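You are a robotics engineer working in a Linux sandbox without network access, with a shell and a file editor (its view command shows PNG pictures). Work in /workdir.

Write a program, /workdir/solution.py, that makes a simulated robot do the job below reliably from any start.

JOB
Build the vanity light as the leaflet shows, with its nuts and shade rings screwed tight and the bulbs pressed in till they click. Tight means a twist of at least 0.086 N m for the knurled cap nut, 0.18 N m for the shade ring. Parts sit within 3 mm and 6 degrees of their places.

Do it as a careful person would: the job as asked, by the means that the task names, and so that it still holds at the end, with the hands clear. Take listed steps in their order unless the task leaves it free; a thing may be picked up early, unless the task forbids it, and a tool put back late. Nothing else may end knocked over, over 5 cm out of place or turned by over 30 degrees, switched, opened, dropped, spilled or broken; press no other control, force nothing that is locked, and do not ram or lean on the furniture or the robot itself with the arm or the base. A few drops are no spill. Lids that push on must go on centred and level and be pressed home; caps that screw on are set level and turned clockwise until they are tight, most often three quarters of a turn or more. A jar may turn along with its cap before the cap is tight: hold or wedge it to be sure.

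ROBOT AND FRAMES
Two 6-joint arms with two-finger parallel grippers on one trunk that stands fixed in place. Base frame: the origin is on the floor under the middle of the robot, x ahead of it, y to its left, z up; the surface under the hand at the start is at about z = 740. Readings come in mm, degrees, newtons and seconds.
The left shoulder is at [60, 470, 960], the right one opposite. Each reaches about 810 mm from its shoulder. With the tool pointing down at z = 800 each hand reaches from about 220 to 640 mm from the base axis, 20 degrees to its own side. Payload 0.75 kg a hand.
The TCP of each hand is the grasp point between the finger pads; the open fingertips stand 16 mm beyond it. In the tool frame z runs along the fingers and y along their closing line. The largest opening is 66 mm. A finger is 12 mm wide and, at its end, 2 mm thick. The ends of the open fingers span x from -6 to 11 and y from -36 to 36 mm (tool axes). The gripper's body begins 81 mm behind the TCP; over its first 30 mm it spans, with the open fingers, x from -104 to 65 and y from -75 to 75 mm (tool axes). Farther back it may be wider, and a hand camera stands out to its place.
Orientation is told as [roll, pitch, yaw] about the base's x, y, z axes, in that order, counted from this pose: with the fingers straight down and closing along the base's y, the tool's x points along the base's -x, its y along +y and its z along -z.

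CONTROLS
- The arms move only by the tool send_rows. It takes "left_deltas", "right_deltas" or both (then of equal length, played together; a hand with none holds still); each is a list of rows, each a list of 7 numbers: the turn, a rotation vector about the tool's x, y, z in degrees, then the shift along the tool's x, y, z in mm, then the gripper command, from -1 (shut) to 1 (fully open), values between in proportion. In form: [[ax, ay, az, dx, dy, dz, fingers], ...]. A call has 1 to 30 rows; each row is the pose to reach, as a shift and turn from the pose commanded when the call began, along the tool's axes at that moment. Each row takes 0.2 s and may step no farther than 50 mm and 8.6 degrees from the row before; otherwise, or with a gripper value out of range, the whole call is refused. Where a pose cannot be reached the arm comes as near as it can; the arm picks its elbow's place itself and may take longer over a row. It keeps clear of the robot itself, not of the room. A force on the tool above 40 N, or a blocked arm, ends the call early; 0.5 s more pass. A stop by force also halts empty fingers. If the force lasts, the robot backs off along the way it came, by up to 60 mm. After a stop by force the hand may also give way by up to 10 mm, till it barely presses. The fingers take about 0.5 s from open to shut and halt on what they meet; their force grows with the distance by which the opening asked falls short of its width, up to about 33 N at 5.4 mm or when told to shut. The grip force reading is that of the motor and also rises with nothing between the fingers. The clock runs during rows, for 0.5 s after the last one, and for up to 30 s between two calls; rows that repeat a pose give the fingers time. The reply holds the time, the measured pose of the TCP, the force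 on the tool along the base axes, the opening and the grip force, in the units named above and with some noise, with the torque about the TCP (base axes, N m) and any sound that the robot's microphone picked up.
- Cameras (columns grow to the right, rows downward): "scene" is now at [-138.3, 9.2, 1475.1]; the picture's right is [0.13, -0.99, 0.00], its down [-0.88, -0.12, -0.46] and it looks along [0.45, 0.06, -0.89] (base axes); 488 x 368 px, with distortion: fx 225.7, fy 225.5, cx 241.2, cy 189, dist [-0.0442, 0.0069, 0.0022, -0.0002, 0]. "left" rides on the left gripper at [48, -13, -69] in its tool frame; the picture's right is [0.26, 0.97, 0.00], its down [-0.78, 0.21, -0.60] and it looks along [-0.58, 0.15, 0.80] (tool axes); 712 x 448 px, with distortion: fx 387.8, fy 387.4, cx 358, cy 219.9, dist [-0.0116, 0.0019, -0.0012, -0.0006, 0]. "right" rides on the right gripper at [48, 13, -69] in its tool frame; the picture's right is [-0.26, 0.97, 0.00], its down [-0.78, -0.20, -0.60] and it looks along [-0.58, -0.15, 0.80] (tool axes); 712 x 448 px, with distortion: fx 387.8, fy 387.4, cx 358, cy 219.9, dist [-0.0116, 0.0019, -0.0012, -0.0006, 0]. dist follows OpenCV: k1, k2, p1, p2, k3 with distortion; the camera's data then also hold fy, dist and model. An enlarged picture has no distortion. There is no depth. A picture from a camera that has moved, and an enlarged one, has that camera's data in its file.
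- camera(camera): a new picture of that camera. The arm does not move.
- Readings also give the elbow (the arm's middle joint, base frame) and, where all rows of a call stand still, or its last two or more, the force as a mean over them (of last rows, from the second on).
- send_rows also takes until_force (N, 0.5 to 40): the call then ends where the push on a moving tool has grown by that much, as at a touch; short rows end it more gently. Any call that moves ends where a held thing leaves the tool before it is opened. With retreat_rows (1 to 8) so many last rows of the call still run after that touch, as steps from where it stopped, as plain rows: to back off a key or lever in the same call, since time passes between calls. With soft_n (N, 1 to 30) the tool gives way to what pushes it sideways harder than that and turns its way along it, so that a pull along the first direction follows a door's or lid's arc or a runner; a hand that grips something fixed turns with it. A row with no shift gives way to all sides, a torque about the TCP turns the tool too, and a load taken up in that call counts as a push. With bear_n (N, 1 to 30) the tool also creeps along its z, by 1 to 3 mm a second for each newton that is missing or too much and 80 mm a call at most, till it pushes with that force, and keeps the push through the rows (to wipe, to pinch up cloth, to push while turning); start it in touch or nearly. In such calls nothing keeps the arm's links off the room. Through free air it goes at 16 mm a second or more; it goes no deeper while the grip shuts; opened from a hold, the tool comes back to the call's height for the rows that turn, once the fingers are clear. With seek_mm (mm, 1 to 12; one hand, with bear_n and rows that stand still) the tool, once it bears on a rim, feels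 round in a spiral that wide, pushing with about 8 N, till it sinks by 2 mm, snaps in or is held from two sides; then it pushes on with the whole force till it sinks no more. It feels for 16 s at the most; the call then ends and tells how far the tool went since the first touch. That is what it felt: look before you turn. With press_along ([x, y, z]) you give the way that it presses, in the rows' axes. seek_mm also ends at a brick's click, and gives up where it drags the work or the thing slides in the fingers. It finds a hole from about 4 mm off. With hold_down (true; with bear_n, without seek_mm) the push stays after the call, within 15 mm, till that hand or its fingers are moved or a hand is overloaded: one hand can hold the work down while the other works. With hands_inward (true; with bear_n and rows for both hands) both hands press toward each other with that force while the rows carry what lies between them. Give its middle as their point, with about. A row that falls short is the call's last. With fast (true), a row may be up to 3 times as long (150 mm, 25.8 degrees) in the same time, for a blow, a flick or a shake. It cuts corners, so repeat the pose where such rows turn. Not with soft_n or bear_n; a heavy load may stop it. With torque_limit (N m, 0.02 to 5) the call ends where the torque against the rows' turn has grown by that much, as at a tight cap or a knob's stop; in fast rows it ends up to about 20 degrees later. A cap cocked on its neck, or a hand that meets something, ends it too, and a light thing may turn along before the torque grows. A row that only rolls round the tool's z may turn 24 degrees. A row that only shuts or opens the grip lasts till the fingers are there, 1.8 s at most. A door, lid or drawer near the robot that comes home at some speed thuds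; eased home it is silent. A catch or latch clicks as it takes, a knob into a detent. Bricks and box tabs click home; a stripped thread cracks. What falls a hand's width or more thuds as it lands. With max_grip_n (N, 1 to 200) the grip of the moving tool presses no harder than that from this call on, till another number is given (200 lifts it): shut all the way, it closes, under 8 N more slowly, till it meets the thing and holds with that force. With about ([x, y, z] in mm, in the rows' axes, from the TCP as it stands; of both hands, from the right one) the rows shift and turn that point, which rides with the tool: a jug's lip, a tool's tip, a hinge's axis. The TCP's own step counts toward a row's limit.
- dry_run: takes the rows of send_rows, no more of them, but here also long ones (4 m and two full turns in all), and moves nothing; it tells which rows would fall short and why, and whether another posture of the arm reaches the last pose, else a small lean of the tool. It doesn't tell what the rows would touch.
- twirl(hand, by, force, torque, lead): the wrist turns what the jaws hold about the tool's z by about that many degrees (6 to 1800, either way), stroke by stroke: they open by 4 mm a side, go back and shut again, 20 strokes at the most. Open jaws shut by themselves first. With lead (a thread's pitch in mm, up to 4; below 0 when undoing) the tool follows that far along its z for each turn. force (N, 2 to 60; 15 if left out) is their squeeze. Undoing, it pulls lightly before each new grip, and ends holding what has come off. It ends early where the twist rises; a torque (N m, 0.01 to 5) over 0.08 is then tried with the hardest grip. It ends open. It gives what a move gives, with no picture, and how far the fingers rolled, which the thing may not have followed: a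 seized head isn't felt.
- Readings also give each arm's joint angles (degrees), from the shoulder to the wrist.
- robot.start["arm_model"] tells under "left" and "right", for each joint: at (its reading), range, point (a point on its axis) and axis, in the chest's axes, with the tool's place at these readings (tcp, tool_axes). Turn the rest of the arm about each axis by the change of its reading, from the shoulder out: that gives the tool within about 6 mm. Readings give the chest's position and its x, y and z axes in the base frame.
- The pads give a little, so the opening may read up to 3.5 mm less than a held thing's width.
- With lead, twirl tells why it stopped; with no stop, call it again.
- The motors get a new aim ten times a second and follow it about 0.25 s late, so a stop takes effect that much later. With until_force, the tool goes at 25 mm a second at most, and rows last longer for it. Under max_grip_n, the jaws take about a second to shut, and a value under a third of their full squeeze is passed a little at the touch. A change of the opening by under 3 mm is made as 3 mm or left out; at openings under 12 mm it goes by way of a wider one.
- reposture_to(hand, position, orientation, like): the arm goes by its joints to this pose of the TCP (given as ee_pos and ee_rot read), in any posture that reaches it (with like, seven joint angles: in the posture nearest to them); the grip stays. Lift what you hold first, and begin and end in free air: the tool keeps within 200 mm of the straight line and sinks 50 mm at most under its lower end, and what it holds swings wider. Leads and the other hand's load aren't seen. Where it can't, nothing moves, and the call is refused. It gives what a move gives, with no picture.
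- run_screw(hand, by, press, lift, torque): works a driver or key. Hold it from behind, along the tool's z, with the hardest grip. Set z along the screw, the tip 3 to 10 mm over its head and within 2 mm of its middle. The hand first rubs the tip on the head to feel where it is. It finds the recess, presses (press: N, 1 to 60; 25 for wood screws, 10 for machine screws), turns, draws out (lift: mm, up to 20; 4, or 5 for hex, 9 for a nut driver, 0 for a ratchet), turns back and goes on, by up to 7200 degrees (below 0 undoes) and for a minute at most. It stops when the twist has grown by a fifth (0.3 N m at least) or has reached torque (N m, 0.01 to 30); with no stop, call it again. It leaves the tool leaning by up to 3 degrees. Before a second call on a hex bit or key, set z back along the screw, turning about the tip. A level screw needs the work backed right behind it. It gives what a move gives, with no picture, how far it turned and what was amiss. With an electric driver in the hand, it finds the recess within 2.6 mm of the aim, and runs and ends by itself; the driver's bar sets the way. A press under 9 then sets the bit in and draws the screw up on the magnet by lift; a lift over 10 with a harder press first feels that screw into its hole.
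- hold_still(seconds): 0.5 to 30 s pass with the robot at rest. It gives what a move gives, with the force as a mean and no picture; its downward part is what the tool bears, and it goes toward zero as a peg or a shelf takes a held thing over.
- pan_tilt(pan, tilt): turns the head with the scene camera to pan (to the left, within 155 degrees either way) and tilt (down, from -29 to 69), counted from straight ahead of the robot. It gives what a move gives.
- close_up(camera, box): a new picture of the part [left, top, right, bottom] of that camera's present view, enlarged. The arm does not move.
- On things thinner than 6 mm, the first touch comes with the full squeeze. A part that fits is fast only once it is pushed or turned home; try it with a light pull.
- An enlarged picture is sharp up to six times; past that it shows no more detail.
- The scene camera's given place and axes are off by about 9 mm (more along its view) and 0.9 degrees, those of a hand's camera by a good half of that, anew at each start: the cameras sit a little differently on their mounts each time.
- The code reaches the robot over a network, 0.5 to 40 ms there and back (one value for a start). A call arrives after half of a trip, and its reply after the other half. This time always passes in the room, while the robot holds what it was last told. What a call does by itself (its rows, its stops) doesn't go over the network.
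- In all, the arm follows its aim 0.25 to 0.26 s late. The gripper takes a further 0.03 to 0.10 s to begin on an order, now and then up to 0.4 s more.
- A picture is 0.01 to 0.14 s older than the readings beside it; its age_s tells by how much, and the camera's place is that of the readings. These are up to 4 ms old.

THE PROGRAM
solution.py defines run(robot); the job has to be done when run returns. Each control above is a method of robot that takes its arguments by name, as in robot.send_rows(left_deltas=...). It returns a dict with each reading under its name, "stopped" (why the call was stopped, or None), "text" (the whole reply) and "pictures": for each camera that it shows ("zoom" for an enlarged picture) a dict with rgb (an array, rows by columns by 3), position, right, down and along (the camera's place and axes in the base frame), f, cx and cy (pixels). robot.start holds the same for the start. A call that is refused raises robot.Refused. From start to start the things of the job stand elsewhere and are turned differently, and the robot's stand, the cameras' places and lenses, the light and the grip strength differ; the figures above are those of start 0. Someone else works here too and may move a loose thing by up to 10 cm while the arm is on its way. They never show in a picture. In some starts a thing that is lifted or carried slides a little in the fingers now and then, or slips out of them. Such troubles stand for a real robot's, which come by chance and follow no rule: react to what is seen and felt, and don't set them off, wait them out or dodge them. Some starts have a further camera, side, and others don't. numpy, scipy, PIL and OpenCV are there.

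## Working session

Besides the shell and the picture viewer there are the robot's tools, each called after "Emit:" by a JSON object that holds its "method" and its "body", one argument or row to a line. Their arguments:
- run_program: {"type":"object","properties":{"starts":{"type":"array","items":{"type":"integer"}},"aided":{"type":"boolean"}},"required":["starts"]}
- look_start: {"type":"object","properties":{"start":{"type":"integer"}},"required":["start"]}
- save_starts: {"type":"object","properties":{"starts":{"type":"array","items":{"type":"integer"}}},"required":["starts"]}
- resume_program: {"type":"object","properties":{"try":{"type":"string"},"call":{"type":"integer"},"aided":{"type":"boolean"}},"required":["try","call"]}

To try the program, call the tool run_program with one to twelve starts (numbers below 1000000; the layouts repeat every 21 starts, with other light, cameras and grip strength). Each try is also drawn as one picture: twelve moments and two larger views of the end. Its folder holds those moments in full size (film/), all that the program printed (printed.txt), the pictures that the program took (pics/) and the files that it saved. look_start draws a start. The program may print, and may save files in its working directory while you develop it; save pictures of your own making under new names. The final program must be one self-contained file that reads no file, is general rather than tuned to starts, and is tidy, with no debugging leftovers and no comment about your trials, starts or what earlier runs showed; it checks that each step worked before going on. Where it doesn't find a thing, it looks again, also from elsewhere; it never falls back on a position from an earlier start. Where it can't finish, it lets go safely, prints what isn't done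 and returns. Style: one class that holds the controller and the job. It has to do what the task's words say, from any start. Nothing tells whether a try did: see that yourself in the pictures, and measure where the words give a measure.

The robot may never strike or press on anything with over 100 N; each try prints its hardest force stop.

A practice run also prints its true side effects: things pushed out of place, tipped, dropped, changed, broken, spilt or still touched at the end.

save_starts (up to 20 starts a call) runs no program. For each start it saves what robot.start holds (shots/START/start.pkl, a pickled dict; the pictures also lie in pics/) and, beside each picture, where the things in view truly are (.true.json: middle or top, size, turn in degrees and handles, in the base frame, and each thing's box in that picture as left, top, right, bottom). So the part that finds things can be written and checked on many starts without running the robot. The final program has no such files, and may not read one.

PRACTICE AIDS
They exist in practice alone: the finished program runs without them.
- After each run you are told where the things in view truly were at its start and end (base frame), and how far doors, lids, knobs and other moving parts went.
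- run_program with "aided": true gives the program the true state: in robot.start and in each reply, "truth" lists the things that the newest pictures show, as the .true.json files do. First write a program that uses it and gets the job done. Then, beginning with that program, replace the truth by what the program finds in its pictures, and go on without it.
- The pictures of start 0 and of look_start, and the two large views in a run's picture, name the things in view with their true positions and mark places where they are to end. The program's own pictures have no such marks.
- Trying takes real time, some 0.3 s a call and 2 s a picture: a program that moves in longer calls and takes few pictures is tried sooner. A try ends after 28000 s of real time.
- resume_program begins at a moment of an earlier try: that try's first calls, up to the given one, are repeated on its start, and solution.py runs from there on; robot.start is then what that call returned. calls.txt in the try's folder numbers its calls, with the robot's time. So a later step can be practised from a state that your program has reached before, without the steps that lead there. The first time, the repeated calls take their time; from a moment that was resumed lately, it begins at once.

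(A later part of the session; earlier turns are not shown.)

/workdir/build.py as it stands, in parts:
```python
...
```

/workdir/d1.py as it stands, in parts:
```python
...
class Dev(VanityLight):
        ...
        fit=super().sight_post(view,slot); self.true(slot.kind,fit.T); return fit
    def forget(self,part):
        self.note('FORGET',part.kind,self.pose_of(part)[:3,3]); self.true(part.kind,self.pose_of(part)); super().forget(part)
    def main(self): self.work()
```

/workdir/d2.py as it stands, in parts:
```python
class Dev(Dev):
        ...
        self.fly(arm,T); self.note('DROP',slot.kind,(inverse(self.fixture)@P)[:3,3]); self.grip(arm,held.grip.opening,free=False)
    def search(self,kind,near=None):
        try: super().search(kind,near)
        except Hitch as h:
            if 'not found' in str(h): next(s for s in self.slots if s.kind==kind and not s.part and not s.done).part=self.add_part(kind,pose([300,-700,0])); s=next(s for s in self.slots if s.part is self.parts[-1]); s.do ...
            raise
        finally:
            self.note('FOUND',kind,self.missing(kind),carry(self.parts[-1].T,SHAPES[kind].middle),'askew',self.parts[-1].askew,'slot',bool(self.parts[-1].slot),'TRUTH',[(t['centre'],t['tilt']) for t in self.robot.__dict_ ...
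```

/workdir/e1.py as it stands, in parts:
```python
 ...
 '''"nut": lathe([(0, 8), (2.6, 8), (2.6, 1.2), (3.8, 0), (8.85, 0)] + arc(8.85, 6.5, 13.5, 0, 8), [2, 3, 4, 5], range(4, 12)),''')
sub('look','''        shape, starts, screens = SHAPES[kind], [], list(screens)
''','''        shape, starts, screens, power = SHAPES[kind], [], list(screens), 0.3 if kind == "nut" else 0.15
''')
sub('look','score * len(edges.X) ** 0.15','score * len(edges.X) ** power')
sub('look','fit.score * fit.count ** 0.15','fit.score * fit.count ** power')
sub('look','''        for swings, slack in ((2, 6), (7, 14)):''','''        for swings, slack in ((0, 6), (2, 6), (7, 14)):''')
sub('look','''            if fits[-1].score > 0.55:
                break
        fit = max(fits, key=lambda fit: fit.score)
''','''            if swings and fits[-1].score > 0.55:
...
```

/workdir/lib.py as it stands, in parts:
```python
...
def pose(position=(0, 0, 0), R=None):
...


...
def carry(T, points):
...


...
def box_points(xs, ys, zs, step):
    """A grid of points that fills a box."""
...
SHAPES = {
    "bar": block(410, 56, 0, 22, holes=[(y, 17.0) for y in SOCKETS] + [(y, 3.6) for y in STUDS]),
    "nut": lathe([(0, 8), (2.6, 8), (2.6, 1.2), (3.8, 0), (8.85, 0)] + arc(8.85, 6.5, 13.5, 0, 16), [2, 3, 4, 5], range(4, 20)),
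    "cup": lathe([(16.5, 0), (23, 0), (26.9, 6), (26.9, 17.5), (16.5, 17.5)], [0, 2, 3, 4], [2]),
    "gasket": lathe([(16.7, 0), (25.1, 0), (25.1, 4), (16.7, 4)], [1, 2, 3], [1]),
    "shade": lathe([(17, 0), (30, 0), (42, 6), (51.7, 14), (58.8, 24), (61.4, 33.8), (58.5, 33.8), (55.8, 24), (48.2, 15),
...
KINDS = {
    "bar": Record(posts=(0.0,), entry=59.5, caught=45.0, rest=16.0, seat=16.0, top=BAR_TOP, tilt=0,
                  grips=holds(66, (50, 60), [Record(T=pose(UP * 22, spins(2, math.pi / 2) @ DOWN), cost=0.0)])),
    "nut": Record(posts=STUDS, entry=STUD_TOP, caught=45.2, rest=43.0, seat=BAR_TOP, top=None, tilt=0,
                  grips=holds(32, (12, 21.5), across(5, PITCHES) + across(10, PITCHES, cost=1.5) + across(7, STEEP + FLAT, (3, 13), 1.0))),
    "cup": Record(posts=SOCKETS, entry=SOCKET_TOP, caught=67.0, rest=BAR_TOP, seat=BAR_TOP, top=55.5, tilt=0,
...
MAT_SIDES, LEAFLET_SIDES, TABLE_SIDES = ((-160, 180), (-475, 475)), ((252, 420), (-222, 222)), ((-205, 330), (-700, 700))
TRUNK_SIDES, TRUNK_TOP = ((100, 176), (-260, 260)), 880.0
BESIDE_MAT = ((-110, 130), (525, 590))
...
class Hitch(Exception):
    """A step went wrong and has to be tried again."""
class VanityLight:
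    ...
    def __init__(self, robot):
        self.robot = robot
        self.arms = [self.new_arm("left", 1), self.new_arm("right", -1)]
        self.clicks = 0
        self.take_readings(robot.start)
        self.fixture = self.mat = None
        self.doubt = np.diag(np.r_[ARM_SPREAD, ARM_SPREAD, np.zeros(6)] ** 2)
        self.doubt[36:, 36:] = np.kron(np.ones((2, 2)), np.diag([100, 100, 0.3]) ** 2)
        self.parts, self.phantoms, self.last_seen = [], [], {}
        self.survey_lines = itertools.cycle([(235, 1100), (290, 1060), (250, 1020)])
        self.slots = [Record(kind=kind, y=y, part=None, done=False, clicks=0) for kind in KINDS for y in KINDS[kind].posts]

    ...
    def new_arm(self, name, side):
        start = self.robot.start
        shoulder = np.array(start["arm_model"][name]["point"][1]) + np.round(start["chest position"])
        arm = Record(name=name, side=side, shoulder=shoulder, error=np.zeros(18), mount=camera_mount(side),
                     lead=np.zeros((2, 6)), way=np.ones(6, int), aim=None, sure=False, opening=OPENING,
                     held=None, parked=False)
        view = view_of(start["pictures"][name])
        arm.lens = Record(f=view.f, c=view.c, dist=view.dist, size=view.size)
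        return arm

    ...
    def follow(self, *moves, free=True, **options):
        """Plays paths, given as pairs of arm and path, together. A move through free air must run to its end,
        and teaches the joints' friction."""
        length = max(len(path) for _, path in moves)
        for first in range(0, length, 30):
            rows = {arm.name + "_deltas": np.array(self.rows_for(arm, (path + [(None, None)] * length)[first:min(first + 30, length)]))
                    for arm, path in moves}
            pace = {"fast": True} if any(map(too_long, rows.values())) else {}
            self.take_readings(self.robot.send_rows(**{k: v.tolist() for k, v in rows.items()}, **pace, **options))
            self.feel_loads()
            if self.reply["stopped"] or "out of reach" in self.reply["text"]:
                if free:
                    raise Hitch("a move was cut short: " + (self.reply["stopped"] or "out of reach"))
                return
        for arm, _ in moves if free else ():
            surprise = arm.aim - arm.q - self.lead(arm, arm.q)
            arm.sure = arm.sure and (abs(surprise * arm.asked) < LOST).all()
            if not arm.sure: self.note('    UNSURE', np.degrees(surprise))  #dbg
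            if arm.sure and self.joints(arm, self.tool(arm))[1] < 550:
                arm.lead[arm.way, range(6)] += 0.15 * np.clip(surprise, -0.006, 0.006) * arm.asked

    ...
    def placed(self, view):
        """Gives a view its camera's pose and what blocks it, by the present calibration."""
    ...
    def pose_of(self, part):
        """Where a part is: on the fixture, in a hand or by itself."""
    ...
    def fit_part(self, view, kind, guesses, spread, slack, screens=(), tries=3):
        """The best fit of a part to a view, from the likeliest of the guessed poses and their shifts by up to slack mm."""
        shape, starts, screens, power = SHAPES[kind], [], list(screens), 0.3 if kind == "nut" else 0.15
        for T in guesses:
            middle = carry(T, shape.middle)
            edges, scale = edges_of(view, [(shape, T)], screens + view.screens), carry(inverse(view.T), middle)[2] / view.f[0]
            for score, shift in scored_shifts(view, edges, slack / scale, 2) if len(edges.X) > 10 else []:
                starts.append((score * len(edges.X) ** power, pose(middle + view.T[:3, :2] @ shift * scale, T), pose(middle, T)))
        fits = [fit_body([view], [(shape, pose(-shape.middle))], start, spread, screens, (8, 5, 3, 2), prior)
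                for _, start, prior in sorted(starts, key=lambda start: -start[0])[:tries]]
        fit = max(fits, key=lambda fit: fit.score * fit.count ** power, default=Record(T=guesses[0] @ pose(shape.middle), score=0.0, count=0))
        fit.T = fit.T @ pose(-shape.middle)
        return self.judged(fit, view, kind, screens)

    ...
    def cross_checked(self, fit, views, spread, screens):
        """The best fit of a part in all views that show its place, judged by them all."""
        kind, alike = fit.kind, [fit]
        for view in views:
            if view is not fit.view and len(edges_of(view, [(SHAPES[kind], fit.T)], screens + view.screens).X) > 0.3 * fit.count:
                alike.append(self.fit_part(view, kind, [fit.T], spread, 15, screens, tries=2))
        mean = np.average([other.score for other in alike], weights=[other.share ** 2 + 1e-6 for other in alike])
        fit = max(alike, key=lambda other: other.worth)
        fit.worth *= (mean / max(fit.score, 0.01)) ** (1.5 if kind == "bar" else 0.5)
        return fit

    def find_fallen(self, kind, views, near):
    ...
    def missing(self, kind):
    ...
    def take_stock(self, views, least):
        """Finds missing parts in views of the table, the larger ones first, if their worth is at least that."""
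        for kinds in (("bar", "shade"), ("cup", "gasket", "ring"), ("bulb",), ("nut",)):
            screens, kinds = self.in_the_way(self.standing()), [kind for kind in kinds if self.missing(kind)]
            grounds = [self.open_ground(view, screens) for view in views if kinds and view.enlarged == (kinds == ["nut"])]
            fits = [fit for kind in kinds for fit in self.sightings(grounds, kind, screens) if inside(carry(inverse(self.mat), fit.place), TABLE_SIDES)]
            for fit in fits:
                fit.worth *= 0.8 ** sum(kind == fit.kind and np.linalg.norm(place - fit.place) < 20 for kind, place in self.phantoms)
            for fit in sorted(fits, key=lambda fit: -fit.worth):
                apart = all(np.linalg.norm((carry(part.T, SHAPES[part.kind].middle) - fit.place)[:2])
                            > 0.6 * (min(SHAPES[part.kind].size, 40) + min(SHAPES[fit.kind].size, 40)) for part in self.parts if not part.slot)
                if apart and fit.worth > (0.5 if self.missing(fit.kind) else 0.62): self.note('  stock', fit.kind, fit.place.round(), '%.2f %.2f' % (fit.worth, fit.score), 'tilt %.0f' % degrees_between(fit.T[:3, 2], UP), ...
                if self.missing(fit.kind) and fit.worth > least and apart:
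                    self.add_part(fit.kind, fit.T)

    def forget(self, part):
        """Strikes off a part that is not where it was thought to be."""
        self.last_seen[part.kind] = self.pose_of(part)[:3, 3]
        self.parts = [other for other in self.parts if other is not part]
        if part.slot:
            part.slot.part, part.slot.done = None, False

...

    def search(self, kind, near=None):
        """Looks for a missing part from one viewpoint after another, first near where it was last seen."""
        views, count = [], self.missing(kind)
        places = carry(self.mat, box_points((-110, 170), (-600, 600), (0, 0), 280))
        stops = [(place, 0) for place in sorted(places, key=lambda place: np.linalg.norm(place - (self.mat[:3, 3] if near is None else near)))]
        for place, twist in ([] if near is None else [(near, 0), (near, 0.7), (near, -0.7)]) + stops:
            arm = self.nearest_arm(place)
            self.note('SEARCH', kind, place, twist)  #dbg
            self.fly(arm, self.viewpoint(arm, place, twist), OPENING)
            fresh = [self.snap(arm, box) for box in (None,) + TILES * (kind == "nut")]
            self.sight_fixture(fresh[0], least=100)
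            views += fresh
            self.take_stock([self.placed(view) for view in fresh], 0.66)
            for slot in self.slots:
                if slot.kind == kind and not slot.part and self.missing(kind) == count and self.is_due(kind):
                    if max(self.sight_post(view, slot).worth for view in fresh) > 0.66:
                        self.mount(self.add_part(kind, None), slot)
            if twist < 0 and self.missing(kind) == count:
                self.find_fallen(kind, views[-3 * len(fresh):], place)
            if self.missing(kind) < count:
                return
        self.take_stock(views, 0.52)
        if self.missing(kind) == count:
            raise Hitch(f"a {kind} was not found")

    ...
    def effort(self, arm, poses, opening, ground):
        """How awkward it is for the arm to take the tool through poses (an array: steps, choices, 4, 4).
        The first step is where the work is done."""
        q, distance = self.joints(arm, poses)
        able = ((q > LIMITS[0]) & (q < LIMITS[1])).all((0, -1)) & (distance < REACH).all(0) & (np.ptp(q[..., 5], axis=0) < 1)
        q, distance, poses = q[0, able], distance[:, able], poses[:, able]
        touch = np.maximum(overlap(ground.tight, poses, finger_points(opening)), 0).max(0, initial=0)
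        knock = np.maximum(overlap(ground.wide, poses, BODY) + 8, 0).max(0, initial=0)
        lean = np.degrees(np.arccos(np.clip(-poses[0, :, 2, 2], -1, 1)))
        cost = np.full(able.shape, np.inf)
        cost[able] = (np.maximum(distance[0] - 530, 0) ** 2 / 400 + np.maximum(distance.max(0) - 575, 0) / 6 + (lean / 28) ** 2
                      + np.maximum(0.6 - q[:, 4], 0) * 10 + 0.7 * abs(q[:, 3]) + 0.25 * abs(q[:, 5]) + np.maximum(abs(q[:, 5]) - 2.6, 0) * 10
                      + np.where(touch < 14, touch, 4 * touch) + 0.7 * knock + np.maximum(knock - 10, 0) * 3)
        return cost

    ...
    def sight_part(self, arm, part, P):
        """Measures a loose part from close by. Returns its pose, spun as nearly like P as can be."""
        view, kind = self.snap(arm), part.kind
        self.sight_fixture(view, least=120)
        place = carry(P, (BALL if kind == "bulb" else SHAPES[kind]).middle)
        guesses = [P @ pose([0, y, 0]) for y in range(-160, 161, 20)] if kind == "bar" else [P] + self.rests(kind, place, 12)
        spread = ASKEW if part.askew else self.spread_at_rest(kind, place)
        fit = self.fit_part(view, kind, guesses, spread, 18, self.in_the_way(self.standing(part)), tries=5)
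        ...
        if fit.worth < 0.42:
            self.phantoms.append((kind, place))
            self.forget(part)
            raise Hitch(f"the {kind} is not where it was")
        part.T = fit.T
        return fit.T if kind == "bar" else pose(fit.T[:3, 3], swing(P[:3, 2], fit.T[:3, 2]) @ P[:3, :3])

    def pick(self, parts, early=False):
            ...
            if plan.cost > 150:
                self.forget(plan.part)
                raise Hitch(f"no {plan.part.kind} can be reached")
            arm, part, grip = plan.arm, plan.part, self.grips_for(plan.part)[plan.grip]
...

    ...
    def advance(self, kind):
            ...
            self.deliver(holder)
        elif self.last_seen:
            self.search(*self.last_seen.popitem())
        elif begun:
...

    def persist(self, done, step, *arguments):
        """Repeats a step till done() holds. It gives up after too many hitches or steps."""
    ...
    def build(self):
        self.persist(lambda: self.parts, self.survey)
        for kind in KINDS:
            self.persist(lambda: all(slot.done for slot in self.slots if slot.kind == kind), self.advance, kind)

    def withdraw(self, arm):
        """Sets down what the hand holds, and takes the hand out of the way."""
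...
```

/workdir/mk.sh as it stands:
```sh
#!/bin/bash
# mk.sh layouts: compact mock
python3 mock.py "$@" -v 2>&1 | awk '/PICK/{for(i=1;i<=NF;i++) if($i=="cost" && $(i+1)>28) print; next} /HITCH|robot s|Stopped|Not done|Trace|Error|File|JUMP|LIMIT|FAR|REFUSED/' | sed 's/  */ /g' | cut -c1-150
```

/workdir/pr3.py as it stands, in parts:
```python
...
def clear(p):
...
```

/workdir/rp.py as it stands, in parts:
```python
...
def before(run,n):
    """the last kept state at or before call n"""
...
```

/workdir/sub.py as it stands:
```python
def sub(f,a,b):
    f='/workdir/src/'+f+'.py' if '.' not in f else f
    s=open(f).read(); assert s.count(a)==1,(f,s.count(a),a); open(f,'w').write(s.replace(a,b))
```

```bash
cd /workdir && python3 - <<'E'
from sub import sub
sub('things','TRUNK_SIDES, TRUNK_TOP = ((100, 176), (-260, 260)), 880.0','TRUNK_SIDES, TRUNK_TOP = ((100, 172), (-620, 620)), 885.0')
# blocked postures
sub('job','''                     held=None, parked=False)''','''                     held=None, parked=False, blocked=[])''')
sub('job','''                if free:
                    raise Hitch("a move was cut short: "''','''                if free:
                    for arm, path in moves:
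                        arm.blocked += [q for q, _ in path[-1:] if q is not None]
                    raise Hitch("a move was cut short: "''')
sub('plan','''        q, distance, poses = q[0, able], distance[:, able], poses[:, able]
''','''        shunned = sum(np.maximum(1 - abs(q[:, able] - other).max(-1) / 0.7, 0).max(0, initial=0) for other in arm.blocked)
        q, distance, poses = q[0, able], distance[:, able], poses[:, able]
''')
sub('plan','''+ np.where(touch < 14, touch, 4 * touch) + 0.7 * knock + np.maximum(knock - 10, 0) * 3)''',
'''+ np.where(touch < 14, touch, 4 * touch) + 0.7 * knock + np.maximum(knock - 10, 0) * 3
                      + np.maximum(260 - distance.min(0, initial=260), 0) / 4 + 8 * shunned)''')
sub('plan','''        The first step is where the work is done."""''','''        The first step is where the work is done. Postures on the way to which the arm was blocked are shunned."""''')
sub('work','''        for kind in KINDS:
            self.persist(lambda: all(slot.done for slot in self.slots if slot.kind == kind), self.advance, kind)''',
'''        for kind in KINDS:
            self.persist(lambda: all(slot.done for slot in self.slots if slot.kind == kind), self.advance, kind)
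            for arm in self.arms:
                arm.blocked.clear()''')
# nut hysteresis
sub('look','''        shape, starts, screens, power = SHAPES[kind], [], list(screens), 0.3 if kind == "nut" else 0.15
''','''        shape, starts, screens = SHAPES[kind], [], list(screens)

        def merit(score, count, T):
            """A nut looks much alike from both ends, so the way of the first guess is favoured."""
            if kind != "nut":
                return score * count ** 0.15
            return score * count ** 0.3 * (1.08 if T[:3, 2] @ guesses[0][:3, 2] > 0.8 else 1)

''')
sub('look','starts.append((score * len(edges.X) ** power, pose(','starts.append((merit(score, len(edges.X), T), pose(')
sub('look','''        fit = max(fits, key=lambda fit: fit.score * fit.count ** power, default=Record(T=guesses[0] @ pose(shape.middle), score=0.0, count=0))''',
'''        fit = max(fits, key=lambda fit: merit(fit.score, fit.count, fit.T), default=Record(T=guesses[0] @ pose(shape.middle), score=0.0, count=0))''')
# phantoms and last seen
sub('job','self.parts, self.phantoms, self.last_seen = [], [], {}','self.parts, self.phantoms, self.last_seen, self.lost = [], [], [], []')
sub('survey','''        fit.worth *= (mean / max(fit.score, 0.01)) ** (1.5 if kind == "bar" else 0.5)
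''','''        fit.worth *= (mean / max(fit.score, 0.01)) ** (1.5 if kind == "bar" else 0.5)
        fit.worth *= 0.8 ** sum(kind == other and np.linalg.norm(place - fit.place) < 20 for other, place in self.phantoms)
''')
sub('survey','''        """The best fit of a part in all views that show its place, judged by them all."""''','''        """The best fit of a part in all views that show its place, judged by them all and by what has misled before."""''')
sub('survey','''            for fit in fits:
                fit.worth *= 0.8 ** sum(kind == fit.kind and np.linalg.norm(place - fit.place) < 20 for kind, place in self.phantoms)
''','')
sub('survey','''    def forget(self, part):
        """Strikes off a part that is not where it was thought to be."""
        self.last_seen[part.kind] = self.pose_of(part)[:3, 3]
''','''    def forget(self, part, phantom=False):
        """Strikes off a part that is not where it was thought to be. A phantom may never have been there."""
        entry = (part.kind, carry(self.pose_of(part), SHAPES[part.kind].middle))
        self.lost.append(part.kind)
        self.last_seen.append(entry)
        self.phantoms += [entry] * phantom
''')
sub('survey','''    def search(self, kind, near=None):
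        """Looks for a missing part from one viewpoint after another, first near where it was last seen."""
        views, count = [], self.missing(kind)
        places = carry(self.mat, box_points((-110, 170), (-600, 600), (0, 0), 280))
        stops = [(place, 0) for place in sorted(places, key=lambda place: np.linalg.norm(place - (self.mat[:3, 3] if near is None else near)))]
        for place, twist in ([] if near is None else [(near, 0), (near, 0.7), (near, -0.7)]) + stops:
''','''    def search_stops(self, kind):
        """The places to look at for a missing part, each with a twist of the hand: first, from three sides,
        where such parts were lost, and then all over the table."""
        nears = []
        for other, place in reversed(self.last_seen):
            if other == kind and all(np.linalg.norm((place - near)[:2]) > 80 for near in nears):
                nears.append(place)
        places = sorted(carry(self.mat, box_points((-110, 170), (-600, 600), (0, 0), 280)),
                        key=lambda place: np.linalg.norm(place - (nears or [self.mat[:3, 3]])[0]))
        return [(near, twist) for near in nears[:3] for twist in (0, 0.7, -0.7)] + [(place, 0) for place in places]

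    def search(self, kind):
        """Looks for a missing part from one viewpoint after another."""
        views, count, least = [], self.missing(kind), 0.6 if kind == "nut" else 0.66
        for place, twist in self.search_stops(kind) if count else ():
''')
sub('survey','''            self.take_stock([self.placed(view) for view in fresh], 0.66)''','''            self.take_stock([self.placed(view) for view in fresh], least)''')
sub('survey','''for view in fresh) > 0.66:''','''for view in fresh) > least:''')
sub('survey','''        self.take_stock(views, 0.52)
        if self.missing(kind) == count:''','''        self.take_stock(views, 0.52)
        if self.missing(kind) == count > 0:''')
sub('work','''            self.phantoms.append((kind, place))
            self.forget(part)
''','''            self.forget(part, phantom=True)
''')
sub('work','''                self.forget(plan.part)
''','''                self.forget(plan.part, phantom=True)
''')
sub('work','''        elif self.last_seen:
            self.search(*self.last_seen.popitem())''','''        elif self.lost:
            self.search(self.lost.pop())''')
sub('d1.py','''    def forget(self,part):''','''    def forget(self,part,**k):''')
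sub('d1.py','super().forget(part)','super().forget(part,**k)')
sub('d2.py','''    def search(self,kind,near=None):
        try: super().search(kind,near)''','''    def search(self,kind):
        near=next((p for k,p in self.last_seen[::-1] if k==kind),None)
        try: super().search(kind)''')
E
grep -n "last_seen\|phantoms" *.py | grep -v "^lib\|^solution" | cut -c1-140; python3 build.py lib && (./mk.sh 0 3 4 6 7 8 9 10 11 19 > /tmp/mk.txt 2>&1 &) ; python3 sr.py 024_start63 024_start67 025_start84 025_start91 025_start88 025_start94; cat /tmp/mk.txt
```

```text
d2.py:23:        near=next((p for k,p in self.last_seen[::-1] if k==kind),None)
start63 parts 18 low [(0.68, 'nut'), (0.69, 'nut'), (0.73, 'gasket')] spare [] nuts [(0.69, (267, -262)), (0.68, (431, -215))] [array([-1. , -0.1, -0. ])] 23s
start67 parts 18 low [(0.68, 'nut'), (0.73, 'nut'), (0.74, 'bulb')] spare [] nuts [(0.73, (640, -62)), (0.68, (480, -211))] [array([ 1., -0.,  0.])] 22s
start84 parts 18 low [(0.63, 'nut'), (0.68, 'nut'), (0.72, 'cup')] spare [] nuts [(0.68, (267, -261)), (0.63, (431, -214))] [array([-1. , -0.1, -0. ])] 21s
start91 parts 18 low [(0.65, 'nut'), (0.69, 'nut'), (0.71, 'ring')] spare [] nuts [(0.69, (266, -339)), (0.65, (416, -299))] [] 22s
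start88 parts 18 low [(0.61, 'nut'), (0.67, 'cup'), (0.68, 'nut')] spare [] nuts [(0.68, (641, -63)), (0.61, (482, -212))] [array([ 1., -0.,  0.])] 21s
start94 parts 18 low [(0.63, 'nut'), (0.65, 'bulb'), (0.67, 'ring')] spare [] nuts [(0.69, (435, -313)), (0.63, (441, -104))] [] 21s
```

```bash
cd /workdir && sleep 200; cat /tmp/mk.txt; python3 - <<'E'
from sub import sub
sub('survey','''        for place, twist in self.search_stops(kind) if count else ():
''','''        if not count:
            return
        for place, twist in self.search_stops(kind):
''')
sub('survey','''        if self.missing(kind) == count > 0:''','''        if self.missing(kind) == count:''')
E
pgrep -f mock.py
```

```text
0 robot s 657 calls 418 pics 73 real 23 {}
3 robot s 671 calls 422 pics 71 real 19 {('pick', 'ring'): (-1, 353), ('fly', 'deliver', 'shade'): (3, 400)}
 85 PICK nut right cost 42.7 grip 44 [627.64 -53.47 748.85] to [318.17 -14.38]
4 robot s 651 calls 410 pics 71 real 20 {}
6 robot s 682 calls 434 pics 77 real 20 {}
7 robot s 658 calls 419 pics 71 real 18 {}
8 robot s 646 calls 414 pics 71 real 19 {('pick', 'ring'): (1, 446)}
9 robot s 646 calls 410 pics 71 real 18 {}
10 robot s 618 calls 390 pics 67 real 17 {}
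11 robot s 596 calls 376 pics 65 real 17 {}
19 robot s 661 calls 420 pics 73 real 18 {}
```

```bash
cd /workdir && (./mk.sh 1 2 5 12 13 14 15 16 17 18 2>&1); python3 build.py d1.py harness.py; cp -r src old/src_027
```

```text
1 robot s 653 calls 418 pics 73 real 26 {}
2 robot s 642 calls 408 pics 71 real 24 {}
5 robot s 651 calls 411 pics 69 real 22 {}
12 robot s 662 calls 422 pics 73 real 24 {}
13 robot s 646 calls 408 pics 71 real 22 {}
14 robot s 629 calls 400 pics 69 real 19 {}
15 robot s 633 calls 400 pics 69 real 16 {('fly', 'deliver', 'bulb'): (1, 594)}
16 robot s 652 calls 411 pics 69 real 18 {}
17 robot s 656 calls 412 pics 71 real 18 {('pick', 'ring'): (1, 527)}
18 robot s 638 calls 410 pics 71 real 19 {}
```

Emit:
{"method": "run_program", "body": {
  "starts": [105,109,111,112,113,114,115,124],
  "aided": true
}}

```text
start 105: the program ran to its end; ended at 1097 s after 830 calls; force stops 0; side effects: none; picture: runs/027_start105/film.png
truly, at the start (base frame, mm): lamp cover bar middle [327.0, 150.0, 760.0], turned -90.0 degrees; socket cup middle [367.0, -339.0, 755.0], turned -167.0 degrees; shade gasket middle [573.0, 355.0, 759.0], turned 90.0 degrees; frosted dish shade middle [327.0, 523.0, 766.0], turned 80.0 degrees; socket cup middle [335.0, -161.0, 758.0], turned -98.0 degrees; shade gasket middle [573.0, 275.0, 759.0], turned 90.0 degrees; frosted dish shade middle [558.0, 509.0, 766.0], turned 7.0 degrees; socket cup middle [420.0, -140.0, 758.0], turned 90.0 degrees; shade gasket middle [573.0, 195.0, 759.0], turned 90.0 degrees; frosted dish shade middle [609.0, -197.0, 766.0], turned -52.0 degrees; knurled cap nut middle [420.0, -220.0, 759.0], turned 90.0 degrees; knurled cap nut middle [262.0, -262.0, 749.0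], turned -82.0 degrees; shade ring middle [581.0, 116.0, 759.0], turned -70.0 degrees; push-in bulb middle [528.0, 709.0, 759.0], turned 59.0 degrees; shade ring middle [560.0, 13.0, 759.0], turned -124.0 degrees; push-in bulb middle [408.0, 699.0, 759.0], turned 35.0 degrees
truly, at the end (base frame, mm): lamp cover bar middle [429.0, 156.0, 776.0], turned -91.0 degrees; socket cup middle [430.0, 155.0, 796.0], turned 0.0 degrees; shade gasket middle [393.0, 156.0, 789.0], turned 60.0 degrees; frosted dish shade middle [433.0, 295.0, 826.0], turned -60.0 degrees; socket cup middle [433.0, 295.0, 796.0], turned 122.0 degrees; shade gasket middle [428.0, 16.0, 807.0], turned -136.0 degrees; frosted dish shade middle [433.0, 156.0, 825.0], turned -55.0 degrees; socket cup middle [428.0, 15.0, 796.0], turned 150.0 degrees; shade gasket middle [432.0, 296.0, 807.0], turned -136.0 degrees; frosted dish shade middle [427.0, 15.0, 826.0], turned -9.0 degrees; knurled cap nut middle [431.0, 225.0, 796.0], turned -72.0 degrees; shade ring middle [432.0, 295.0, 823.0], turned 148.0 degrees; push-in bulb middle [432.0, 295.0, 854.0], turned -49.0 degrees; shade ring middle [430.0, 155.0, 826.0], turned 62.0 degrees; push-in bulb middle [430.0, 155.0, 854.0], turned 150.0 degrees; shade ring middle [428.0, 15.0, 823.0], turned 158.0 degrees
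The vanity light is built.

start 109: the program ran to its end; ended at 938 s after 646 calls; force stops 5, the hardest at 40 N; side effects: none; picture: runs/027_start109/film.png
truly, at the start (base frame, mm): lamp cover bar middle [327.0, 150.0, 760.0], turned -90.0 degrees; socket cup middle [366.0, -294.0, 758.0], turned -3.0 degrees; shade gasket middle [573.0, 355.0, 759.0], turned 90.0 degrees; frosted dish shade middle [356.0, 506.0, 766.0], turned 120.0 degrees; socket cup middle [294.0, -162.0, 758.0], turned 128.0 degrees; shade gasket middle [573.0, 275.0, 759.0], turned 90.0 degrees; frosted dish shade middle [540.0, 475.0, 766.0], turned 90.0 degrees; socket cup middle [420.0, -140.0, 758.0], turned 90.0 degrees; shade gasket middle [573.0, 195.0, 759.0], turned 90.0 degrees; frosted dish shade middle [602.0, -231.0, 766.0], turned -146.0 degrees; knurled cap nut middle [479.0, -206.0, 759.0], turned 109.0 degrees; knurled cap nut middle [637.0, -57.0, 749.0], turned -93.0 degrees; shade ring middle [536.0, 102.0, 759.0], turned -172.0 degrees; push-in bulb middle [416.0, 660.0, 759.0], turned 141.0 degrees; shade ring middle [570.0, 16.0, 759.0], turned 49.0 degrees; push-in bulb middle [549.0, 719.0, 759.0], turned 152.0 degrees
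truly, at the end (base frame, mm): lamp cover bar middle [438.0, 153.0, 776.0], turned -91.0 degrees; frosted dish shade middle [442.0, 292.0, 826.0], turned -27.0 degrees; frosted dish shade middle [440.0, 151.0, 826.0], turned 55.0 degrees; shade gasket middle [438.0, 12.0, 807.0], turned 61.0 degrees; frosted dish shade middle [438.0, 12.0, 826.0], turned -135.0 degrees; knurled cap nut middle [438.0, 82.0, 796.0], turned -134.0 degrees; knurled cap nut middle [440.0, 222.0, 796.0], turned 166.0 degrees; shade ring middle [439.0, 152.0, 823.0], turned -125.0 degrees; push-in bulb middle [438.0, 12.0, 854.0], turned 152.0 degrees; shade ring middle [441.0, 292.0, 823.0], turned 147.0 degrees; push-in bulb middle [441.0, 292.0, 854.0], turned -123.0 degrees; shade ring middle [438.0, 12.0, 823.0], turned 95.0 degrees; push-in bulb middle [439.0, 152.0, 854.0], turned -109.0 degrees; blue t-shirt middle [633.0, -456.0, 772.0], its own corners (two of the hem, then the upper outer ends) [[554.0, -460.0, 741.0], [626.0, -452.0, 741.0], [682.0, -554.0, 741.0], [578.0, -379.0, 741.0]], the middle of its top edge [717.0, -479.0, 745.0], 21% lying open; lamp backplate middle [439.0, 152.0, 789.0], turned -91.0 degrees; lamp parts board middle [455.0, 150.0, 751.0], turned -90.0 degrees
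The vanity light is built.

start 111: the program ran to its end; ended at 918 s after 667 calls; force stops 0; side effects: none; picture: runs/027_start111/film.png
truly, at the start (base frame, mm): lamp cover bar middle [377.0, 200.0, 760.0], turned -90.0 degrees; socket cup middle [321.0, -96.0, 755.0], turned 14.0 degrees; shade gasket middle [623.0, 405.0, 759.0], turned 90.0 degrees; frosted dish shade middle [362.0, 670.0, 766.0], turned -92.0 degrees; socket cup middle [366.0, -192.0, 758.0], turned 62.0 degrees; shade gasket middle [623.0, 325.0, 759.0], turned 90.0 degrees; frosted dish shade middle [646.0, 535.0, 766.0], turned -116.0 degrees; socket cup middle [470.0, -90.0, 758.0], turned 90.0 degrees; shade gasket middle [623.0, 245.0, 759.0], turned 90.0 degrees; frosted dish shade middle [619.0, -150.0, 766.0], turned -155.0 degrees; knurled cap nut middle [494.0, -150.0, 759.0], turned -32.0 degrees; knurled cap nut middle [552.0, -268.0, 759.0], turned 173.0 degrees; shade ring middle [606.0, 150.0, 759.0], turned 79.0 degrees; push-in bulb middle [652.0, 668.0, 767.0], turned 106.0 degrees; shade ring middle [673.0, 71.0, 759.0], turned 57.0 degrees; push-in bulb middle [517.0, 725.0, 759.0], turned 25.0 degrees
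truly, at the end (base frame, mm): lamp cover bar middle [491.0, 202.0, 776.0], turned -90.0 degrees; socket cup middle [492.0, 61.0, 796.0], turned 75.0 degrees; shade gasket middle [492.0, 201.0, 807.0], turned 53.0 degrees; frosted dish shade middle [493.0, 201.0, 826.0], turned -160.0 degrees; socket cup middle [492.0, 200.0, 796.0], turned 143.0 degrees; shade gasket middle [491.0, 342.0, 807.0], turned -149.0 degrees; frosted dish shade middle [493.0, 341.0, 826.0], turned -141.0 degrees; socket cup middle [491.0, 340.0, 796.0], turned -99.0 degrees; shade gasket middle [492.0, 62.0, 807.0], turned 20.0 degrees; frosted dish shade middle [493.0, 62.0, 826.0], turned -171.0 degrees; knurled cap nut middle [491.0, 271.0, 796.0], turned 13.0 degrees; knurled cap nut middle [492.0, 131.0, 796.0], turned -150.0 degrees; shade ring middle [491.0, 341.0, 823.0], turned -32.0 degrees; push-in bulb middle [491.0, 341.0, 854.0], turned -112.0 degrees; shade ring middle [492.0, 61.0, 823.0], turned 72.0 degrees; push-in bulb middle [492.0, 61.0, 854.0], turned 81.0 degrees
The vanity light is built.

start 112: the program ran to its end; ended at 913 s after 681 calls; force stops 0; side effects: none; picture: runs/027_start112/film.png
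truly, at the start (base frame, mm): lamp cover bar middle [327.0, 50.0, 760.0], turned -90.0 degrees; socket cup middle [330.0, -230.0, 758.0], turned 90.0 degrees; shade gasket middle [573.0, 255.0, 759.0], turned 90.0 degrees; frosted dish shade middle [370.0, 375.0, 766.0], turned 90.0 degrees; socket cup middle [340.0, -387.0, 758.0], turned 79.0 degrees; shade gasket middle [573.0, 175.0, 759.0], turned 90.0 degrees; frosted dish shade middle [540.0, 375.0, 766.0], turned 90.0 degrees; socket cup middle [420.0, -240.0, 758.0], turned 90.0 degrees; shade gasket middle [573.0, 95.0, 759.0], turned 90.0 degrees; frosted dish shade middle [562.0, -340.0, 766.0], turned -88.0 degrees; knurled cap nut middle [411.0, -304.0, 759.0], turned -1.0 degrees; knurled cap nut middle [261.0, -344.0, 750.0], turned -121.0 degrees; shade ring middle [545.0, -214.0, 759.0], turned 45.0 degrees; push-in bulb middle [272.0, 482.0, 763.0], turned -178.0 degrees; shade ring middle [584.0, -98.0, 759.0], turned 59.0 degrees; push-in bulb middle [696.0, 399.0, 759.0], turned -172.0 degrees
truly, at the end (base frame, mm): lamp cover bar middle [439.0, 50.0, 776.0], turned -90.0 degrees; frosted dish shade middle [440.0, 189.0, 826.0], turned -16.0 degrees; shade gasket middle [439.0, -92.0, 807.0], turned 93.0 degrees; frosted dish shade middle [439.0, 49.0, 826.0], turned 11.0 degrees; shade gasket middle [440.0, 188.0, 807.0], turned -152.0 degrees; frosted dish shade middle [439.0, -91.0, 826.0], turned -62.0 degrees; knurled cap nut middle [439.0, -21.0, 796.0], turned 133.0 degrees; shade ring middle [439.0, -91.0, 823.0], turned 45.0 degrees; push-in bulb middle [439.0, 189.0, 854.0], turned -168.0 degrees; shade ring middle [439.0, 189.0, 823.0], turned 18.0 degrees; push-in bulb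 middle [439.0, -91.0, 854.0], turned 163.0 degrees; shade ring middle [439.0, 49.0, 823.0], turned -169.0 degrees; push-in bulb middle [439.0, 49.0, 854.0], turned 153.0 degrees; blue t-shirt middle [633.0, -556.0, 772.0], its own corners (two of the hem, then the upper outer ends) [[554.0, -560.0, 741.0], [626.0, -552.0, 741.0], [682.0, -654.0, 741.0], [578.0, -479.0, 741.0]], the middle of its top edge [717.0, -579.0, 745.0], 21% lying open
The vanity light is built.

start 113: the program ran to its end; ended at 1039 s after 725 calls; force stops 0; side effects: none; picture: runs/027_start113/film.png
truly, at the start (base frame, mm): lamp cover bar middle [327.0, 150.0, 760.0], turned -90.0 degrees; socket cup middle [323.0, -367.0, 749.0], turned -35.0 degrees; shade gasket middle [573.0, 355.0, 759.0], turned 90.0 degrees; frosted dish shade middle [370.0, 475.0, 766.0], turned 90.0 degrees; socket cup middle [315.0, -255.0, 758.0], turned 156.0 degrees; shade gasket middle [573.0, 275.0, 759.0], turned 90.0 degrees; frosted dish shade middle [540.0, 475.0, 766.0], turned 90.0 degrees; socket cup middle [420.0, -140.0, 758.0], turned 90.0 degrees; shade gasket middle [573.0, 195.0, 759.0], turned 90.0 degrees; frosted dish shade middle [612.0, -242.0, 766.0], turned 147.0 degrees; knurled cap nut middle [456.0, -191.0, 759.0], turned 139.0 degrees; knurled cap nut middle [382.0, -272.0, 759.0], turned 21.0 degrees; shade ring middle [685.0, -106.0, 750.0], turned -152.0 degrees; push-in bulb middle [531.0, 663.0, 759.0], turned -13.0 degrees; shade ring middle [606.0, 34.0, 759.0], turned -116.0 degrees; push-in bulb middle [693.0, 506.0, 759.0], turned -124.0 degrees
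truly, at the end (base frame, mm): lamp cover bar middle [438.0, 153.0, 776.0], turned -90.0 degrees; socket cup middle [440.0, 291.0, 796.0], turned -54.0 degrees; shade gasket middle [439.0, 151.0, 807.0], turned 42.0 degrees; frosted dish shade middle [441.0, 291.0, 826.0], turned -37.0 degrees; socket cup middle [439.0, 151.0, 796.0], turned -162.0 degrees; shade gasket middle [438.0, 12.0, 807.0], turned 10.0 degrees; frosted dish shade middle [440.0, 151.0, 826.0], turned 47.0 degrees; socket cup middle [438.0, 12.0, 796.0], turned 50.0 degrees; shade gasket middle [440.0, 292.0, 807.0], turned 89.0 degrees; frosted dish shade middle [438.0, 12.0, 826.0], turned 157.0 degrees; knurled cap nut middle [439.0, 221.0, 796.0], turned -113.0 degrees; knurled cap nut middle [438.0, 81.0, 796.0], turned -148.0 degrees; shade ring middle [439.0, 291.0, 823.0], turned 146.0 degrees; push-in bulb middle [439.0, 291.0, 854.0], turned -3.0 degrees; shade ring middle [438.0, 11.0, 823.0], turned -69.0 degrees; push-in bulb middle [439.0, 151.0, 854.0], turned -116.0 degrees
The vanity light is built.

start 114: the program ran to its end; ended at 957 s after 695 calls; force stops 0; side effects: none; picture: runs/027_start114/film.png
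truly, at the start (base frame, mm): lamp cover bar middle [377.0, 200.0, 760.0], turned -90.0 degrees; socket cup middle [363.0, -67.0, 758.0], turned 157.0 degrees; shade gasket middle [623.0, 405.0, 759.0], turned 90.0 degrees; frosted dish shade middle [420.0, 525.0, 766.0], turned 90.0 degrees; socket cup middle [327.0, -166.0, 756.0], turned -136.0 degrees; shade gasket middle [623.0, 325.0, 759.0], turned 90.0 degrees; frosted dish shade middle [590.0, 525.0, 766.0], turned 90.0 degrees; socket cup middle [457.0, -166.0, 758.0], turned -103.0 degrees; shade gasket middle [623.0, 245.0, 759.0], turned 90.0 degrees; frosted dish shade middle [670.0, -115.0, 766.0], turned 166.0 degrees; knurled cap nut middle [542.0, -162.0, 759.0], turned -10.0 degrees; knurled cap nut middle [440.0, -71.0, 759.0], turned -129.0 degrees; shade ring middle [549.0, -86.0, 759.0], turned -148.0 degrees; push-in bulb middle [661.0, 695.0, 763.0], turned 36.0 degrees; shade ring middle [604.0, 150.0, 759.0], turned 3.0 degrees; push-in bulb middle [329.0, 682.0, 765.0], turned 153.0 degrees
truly, at the end (base frame, mm): lamp cover bar middle [494.0, 202.0, 776.0], turned -90.0 degrees; socket cup middle [495.0, 61.0, 796.0], turned 168.0 degrees; shade gasket middle [495.0, 200.0, 807.0], turned 19.0 degrees; frosted dish shade middle [495.0, 201.0, 826.0], turned 147.0 degrees; socket cup middle [495.0, 201.0, 796.0], turned -170.0 degrees; frosted dish shade middle [496.0, 340.0, 826.0], turned 73.0 degrees; socket cup middle [496.0, 340.0, 796.0], turned -53.0 degrees; frosted dish shade middle [496.0, 60.0, 826.0], turned 162.0 degrees; knurled cap nut middle [495.0, 271.0, 796.0], turned -24.0 degrees; knurled cap nut middle [495.0, 131.0, 796.0], turned -178.0 degrees; shade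 ring middle [494.0, 61.0, 823.0], turned 168.0 degrees; push-in bulb middle [495.0, 201.0, 854.0], turned 139.0 degrees; shade ring middle [495.0, 201.0, 823.0], turned 136.0 degrees; push-in bulb middle [494.0, 61.0, 854.0], turned 136.0 degrees; shade ring middle [496.0, 341.0, 823.0], turned 179.0 degrees; push-in bulb middle [496.0, 341.0, 854.0], turned 78.0 degrees
The vanity light is built.

start 115: the program ran to its end; ended at 910 s after 657 calls; force stops 0; side effects: none; picture: runs/027_start115/film.png
truly, at the start (base frame, mm): lamp cover bar middle [327.0, 250.0, 760.0], turned -90.0 degrees; socket cup middle [506.0, -91.0, 758.0], turned 38.0 degrees; shade gasket middle [573.0, 455.0, 759.0], turned 90.0 degrees; frosted dish shade middle [314.0, 754.0, 762.0], turned 47.0 degrees; socket cup middle [347.0, -142.0, 758.0], turned 74.0 degrees; shade gasket middle [573.0, 375.0, 759.0], turned 90.0 degrees; frosted dish shade middle [540.0, 575.0, 766.0], turned 90.0 degrees; socket cup middle [420.0, -40.0, 758.0], turned 90.0 degrees; shade gasket middle [573.0, 295.0, 759.0], turned 90.0 degrees; frosted dish shade middle [629.0, -87.0, 765.0], turned -172.0 degrees; knurled cap nut middle [436.0, -103.0, 759.0], turned 146.0 degrees; knurled cap nut middle [431.0, -311.0, 750.0], turned -120.0 degrees; shade ring middle [572.0, 109.0, 759.0], turned 91.0 degrees; push-in bulb middle [269.0, 514.0, 763.0], turned -58.0 degrees; shade ring middle [633.0, 174.0, 757.0], turned 4.0 degrees; push-in bulb middle [696.0, 576.0, 759.0], turned 106.0 degrees
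truly, at the end (base frame, mm): lamp cover bar middle [431.0, 253.0, 776.0], turned -90.0 degrees; socket cup middle [431.0, 251.0, 796.0], turned 88.0 degrees; frosted dish shade middle [431.0, 111.0, 826.0], turned -48.0 degrees; socket cup middle [431.0, 392.0, 796.0], turned -84.0 degrees; frosted dish shade middle [432.0, 252.0, 826.0], turned 52.0 degrees; socket cup middle [431.0, 111.0, 796.0], turned 101.0 degrees; frosted dish shade middle [432.0, 391.0, 826.0], turned -100.0 degrees; shade ring middle [431.0, 112.0, 823.0], turned -151.0 degrees; push-in bulb middle [431.0, 112.0, 854.0], turned 172.0 degrees; push-in bulb middle [431.0, 252.0, 854.0], turned 7.0 degrees; push-in bulb middle [431.0, 392.0, 854.0], turned 62.0 degrees; lamp backplate middle [431.0, 252.0, 789.0], turned -90.0 degrees; lamp parts board middle [455.0, 250.0, 751.0], turned -90.0 degrees; blue t-shirt middle [633.0, -356.0, 772.0], its own corners (two of the hem, then the upper outer ends) [[554.0, -360.0, 741.0], [626.0, -352.0, 741.0], [682.0, -454.0, 741.0], [578.0, -279.0, 741.0]], the middle of its top edge [717.0, -379.0, 745.0], 21% lying open
The vanity light is built.

start 124: the program ran to its end; ended at 879 s after 623 calls; force stops 0; side effects: none; picture: runs/027_start124/film.png
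truly, at the start (base frame, mm): lamp cover bar middle [303.0, 235.0, 760.0], turned -87.0 degrees; socket cup middle [330.0, -284.0, 755.0], turned 8.0 degrees; shade gasket middle [573.0, 405.0, 759.0], turned 90.0 degrees; frosted dish shade middle [370.0, 525.0, 766.0], turned 90.0 degrees; socket cup middle [322.0, -91.0, 758.0], turned 79.0 degrees; shade gasket middle [573.0, 325.0, 759.0], turned 90.0 degrees; frosted dish shade middle [655.0, 544.0, 762.0], turned 161.0 degrees; socket cup middle [420.0, -90.0, 758.0], turned 90.0 degrees; shade gasket middle [573.0, 245.0, 759.0], turned 90.0 degrees; frosted dish shade middle [545.0, -135.0, 766.0], turned 90.0 degrees; knurled cap nut middle [442.0, -143.0, 759.0], turned 72.0 degrees; knurled cap nut middle [657.0, -99.0, 750.0], turned -115.0 degrees; shade ring middle [545.0, 99.0, 759.0], turned 116.0 degrees; push-in bulb middle [499.0, 510.0, 768.0], turned 172.0 degrees; shade ring middle [633.0, -16.0, 757.0], turned 178.0 degrees; push-in bulb middle [520.0, 745.0, 759.0], turned 159.0 degrees
truly, at the end (base frame, mm): lamp cover bar middle [440.0, 201.0, 776.0], turned -90.0 degrees; socket cup middle [441.0, 201.0, 796.0], turned -159.0 degrees; shade gasket middle [440.0, 202.0, 807.0], turned 51.0 degrees; frosted dish shade middle [442.0, 202.0, 826.0], turned -60.0 degrees; socket cup middle [439.0, 61.0, 796.0], turned 100.0 degrees; shade gasket middle [441.0, 341.0, 807.0], turned 61.0 degrees; frosted dish shade middle [440.0, 62.0, 826.0], turned 174.0 degrees; socket cup middle [442.0, 341.0, 796.0], turned -80.0 degrees; shade gasket middle [439.0, 61.0, 807.0], turned 74.0 degrees; frosted dish shade middle [443.0, 341.0, 826.0], turned -146.0 degrees; knurled cap nut middle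 [440.0, 132.0, 796.0], turned 97.0 degrees; knurled cap nut middle [441.0, 272.0, 796.0], turned -5.0 degrees; shade ring middle [440.0, 202.0, 823.0], turned 107.0 degrees; push-in bulb middle [440.0, 202.0, 854.0], turned -107.0 degrees; shade ring middle [441.0, 342.0, 823.0], turned -74.0 degrees; push-in bulb middle [439.0, 62.0, 854.0], turned -179.0 degrees
The vanity light is built.
```

```bash
cd /workdir; for r in runs/027_*; do echo "== $r"; grep "HITCH\|STOPPED send_rows force\|STOPPED.*40" $r/notes.txt | cut -c1-130; done; grep -n "PICK gasket\|PICK shade" runs/027_start105/notes.txt | cut -c1-150
```

```text
== runs/027_start105
[62 68.6] HITCH the hand did not get to its place
[75 87.4] HITCH the nut did not go onto its post
[86 103.3] HITCH the nut did not go onto its post
[96 118.5] HITCH the nut did not go onto its post
[106 133.7] HITCH the nut did not go onto its post
[131 163.6] HITCH the nut did not go onto its post
[281 409.7] HITCH the cup is not where it was
[369 514.0] HITCH the gasket is not seen on its seat
[381 527.1] HITCH the gasket slipped out of the fingers
[422 581.5] HITCH a gasket was not found
[467 631.7] HITCH the gasket was not felt on its seat
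[515 686.9] HITCH the gasket lies otherwise in the fingers
== runs/027_start109
[125 201.2] STOPPED send_rows stopped in row 3 (right hand): the force on the tool passed its limit at 40 N (the readings are from
[125 201.2] HITCH a move was cut short: stopped in row 3 (right hand): the force on the tool passed its limit at 40 N (the reading
[130 207.7] STOPPED send_rows stopped in row 3 (right hand): the force on the tool passed its limit at 40 N (the readings are from
[130 207.7] HITCH a move was cut short: stopped in row 3 (right hand): the force on the tool passed its limit at 40 N (the reading
[560 832.6] STOPPED send_rows stopped in row 17 (left hand): the force on the tool passed its limit at 40 N (the readings are from
[560 832.6] HITCH a move was cut short: stopped in row 17 (left hand): the force on the tool passed its limit at 40 N (the reading
[588 868.7] STOPPED send_rows stopped in row 17 (left hand): the force on the tool passed its limit at 40 N (the readings are from
[588 868.7] HITCH a move was cut short: stopped in row 17 (left hand): the force on the tool passed its limit at 40 N (the reading
[616 903.4] STOPPED send_rows stopped in row 11 (left hand): the force on the tool passed its limit at 40 N (the readings are from
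[616 903.4] HITCH a move was cut short: stopped in row 11 (left hand): the force on the tool passed its limit at 40 N (the reading
== runs/027_start111
[240 364.8] HITCH the fingers missed the cup
[243 370.4] HITCH the cup is not where it was
[356 497.4] HITCH the gasket lies otherwise in the fingers
== runs/027_start112
[121 179.8] HITCH the nut is not tight yet
[292 419.8] HITCH the gasket slipped out of the fingers
== runs/027_start113
[55 66.5] HITCH the fingers missed the nut
[83 113.7] HITCH the fingers missed the nut on its post
[92 122.7] HITCH the fingers missed the nut on its post
[166 238.2] HITCH the nut is not where it was
== runs/027_start114
[339 477.9] HITCH the gasket lies otherwise in the fingers
[341 479.7] HITCH the gasket lies otherwise in the fingers
[343 481.5] HITCH the gasket lies otherwise in the fingers
[355 492.9] HITCH the gasket is not seen on its seat
[381 520.9] HITCH the gasket lies otherwise in the fingers
[451 604.5] HITCH the shade lies otherwise in the fingers
== runs/027_start115
[109 168.3] HITCH the nut is not where it was
[211 321.7] HITCH the cup slipped out of the fingers
[406 541.6] HITCH the shade lies otherwise in the fingers
[476 644.9] HITCH the ring slipped out of the fingers
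[577 820.1] HITCH the bulb did not go onto its post
== runs/027_start124
[500 712.1] HITCH the ring is out of reach
345:[336 480.5] PICK gasket left cost 18.4 grip 1 [573.48 356.33 753.89] lean 2 d 524 q456 [ -3.  58. -24.] to [423.49 448.04]
348:[338 482.7] PICK gasket left cost 18.2 grip 0 [571.98 357.52 758.62] lean 0 d 527 q456 [-5. 60. -0.] to [330.84 127.09]
365:[355 500.5] PICK gasket left cost 5.1 grip 1 [330.24 125.81 749.  ] lean 0 d 438 q456 [-4. 45.  2.] to 0.0
383:[369 514.0] PICK gasket left cost 15.7 grip 11 [432.99 154.42 820.35] lean 16 d 510 q456 [-20.  70. -77.] to [423.37 448.12]
532:[422 581.5] PICK gasket left cost 19.1 grip 1 [574.33 277.98 753.91] lean 1 d 547 q456 [-4. 62.  5.] to [330.47 211.48]
535:[425 588.5] PICK gasket left cost 19.0 grip 1 [571.85 278.41 757.79] lean 10 d 532 q456 [  7.  58. 101.] to [330.47 211.48]
552:[442 606.3] PICK gasket left cost 5.1 grip 1 [422.9  449.62 749.  ] lean 0 d 366 q456 [-4. 36.  1.] to 0.0
583:[470 632.6] PICK gasket left cost 20.1 grip 0 [574.37 197.9  753.94] lean 11 d 546 q456 [  2.  53. -30.] to [330.33 223.36]
586:[472 634.9] PICK gasket left cost 19.6 grip 1 [572.24 198.31 757.44] lean 10 d 543 q456 [  2.  55. 148.] to [423.01 449.45]
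601:[487 652.8] PICK gasket left cost 5.1 grip 1 [422.51 449.77 749.  ] lean 0 d 366 q456 [-4. 36.  1.] to 140.0
635:[508 674.0] PICK gasket left cost 3.4 grip 9 [361.57 154.95 764.24] lean 2 d 451 q456 [ -2.  50. 129.] to -140.0
679:[544 719.2] PICK shade left cost 1.5 grip 0 [554.52 511.64 751.15] lean 18 d 456 q456 [19. 48. -4.] to 0.0
696:[560 737.2] PICK shade left cost 1.6 grip 0 [324.85 525.05 750.74] lean 17 d 386 q456 [  2.  58. -77.] to 140.0
710:[573 752.7] PICK shade right cost 1.8 grip 1 [ 609.32 -192.64  751.8 ] lean 19 d 534 q456 [-17.  52. -25.] to -140.0
```

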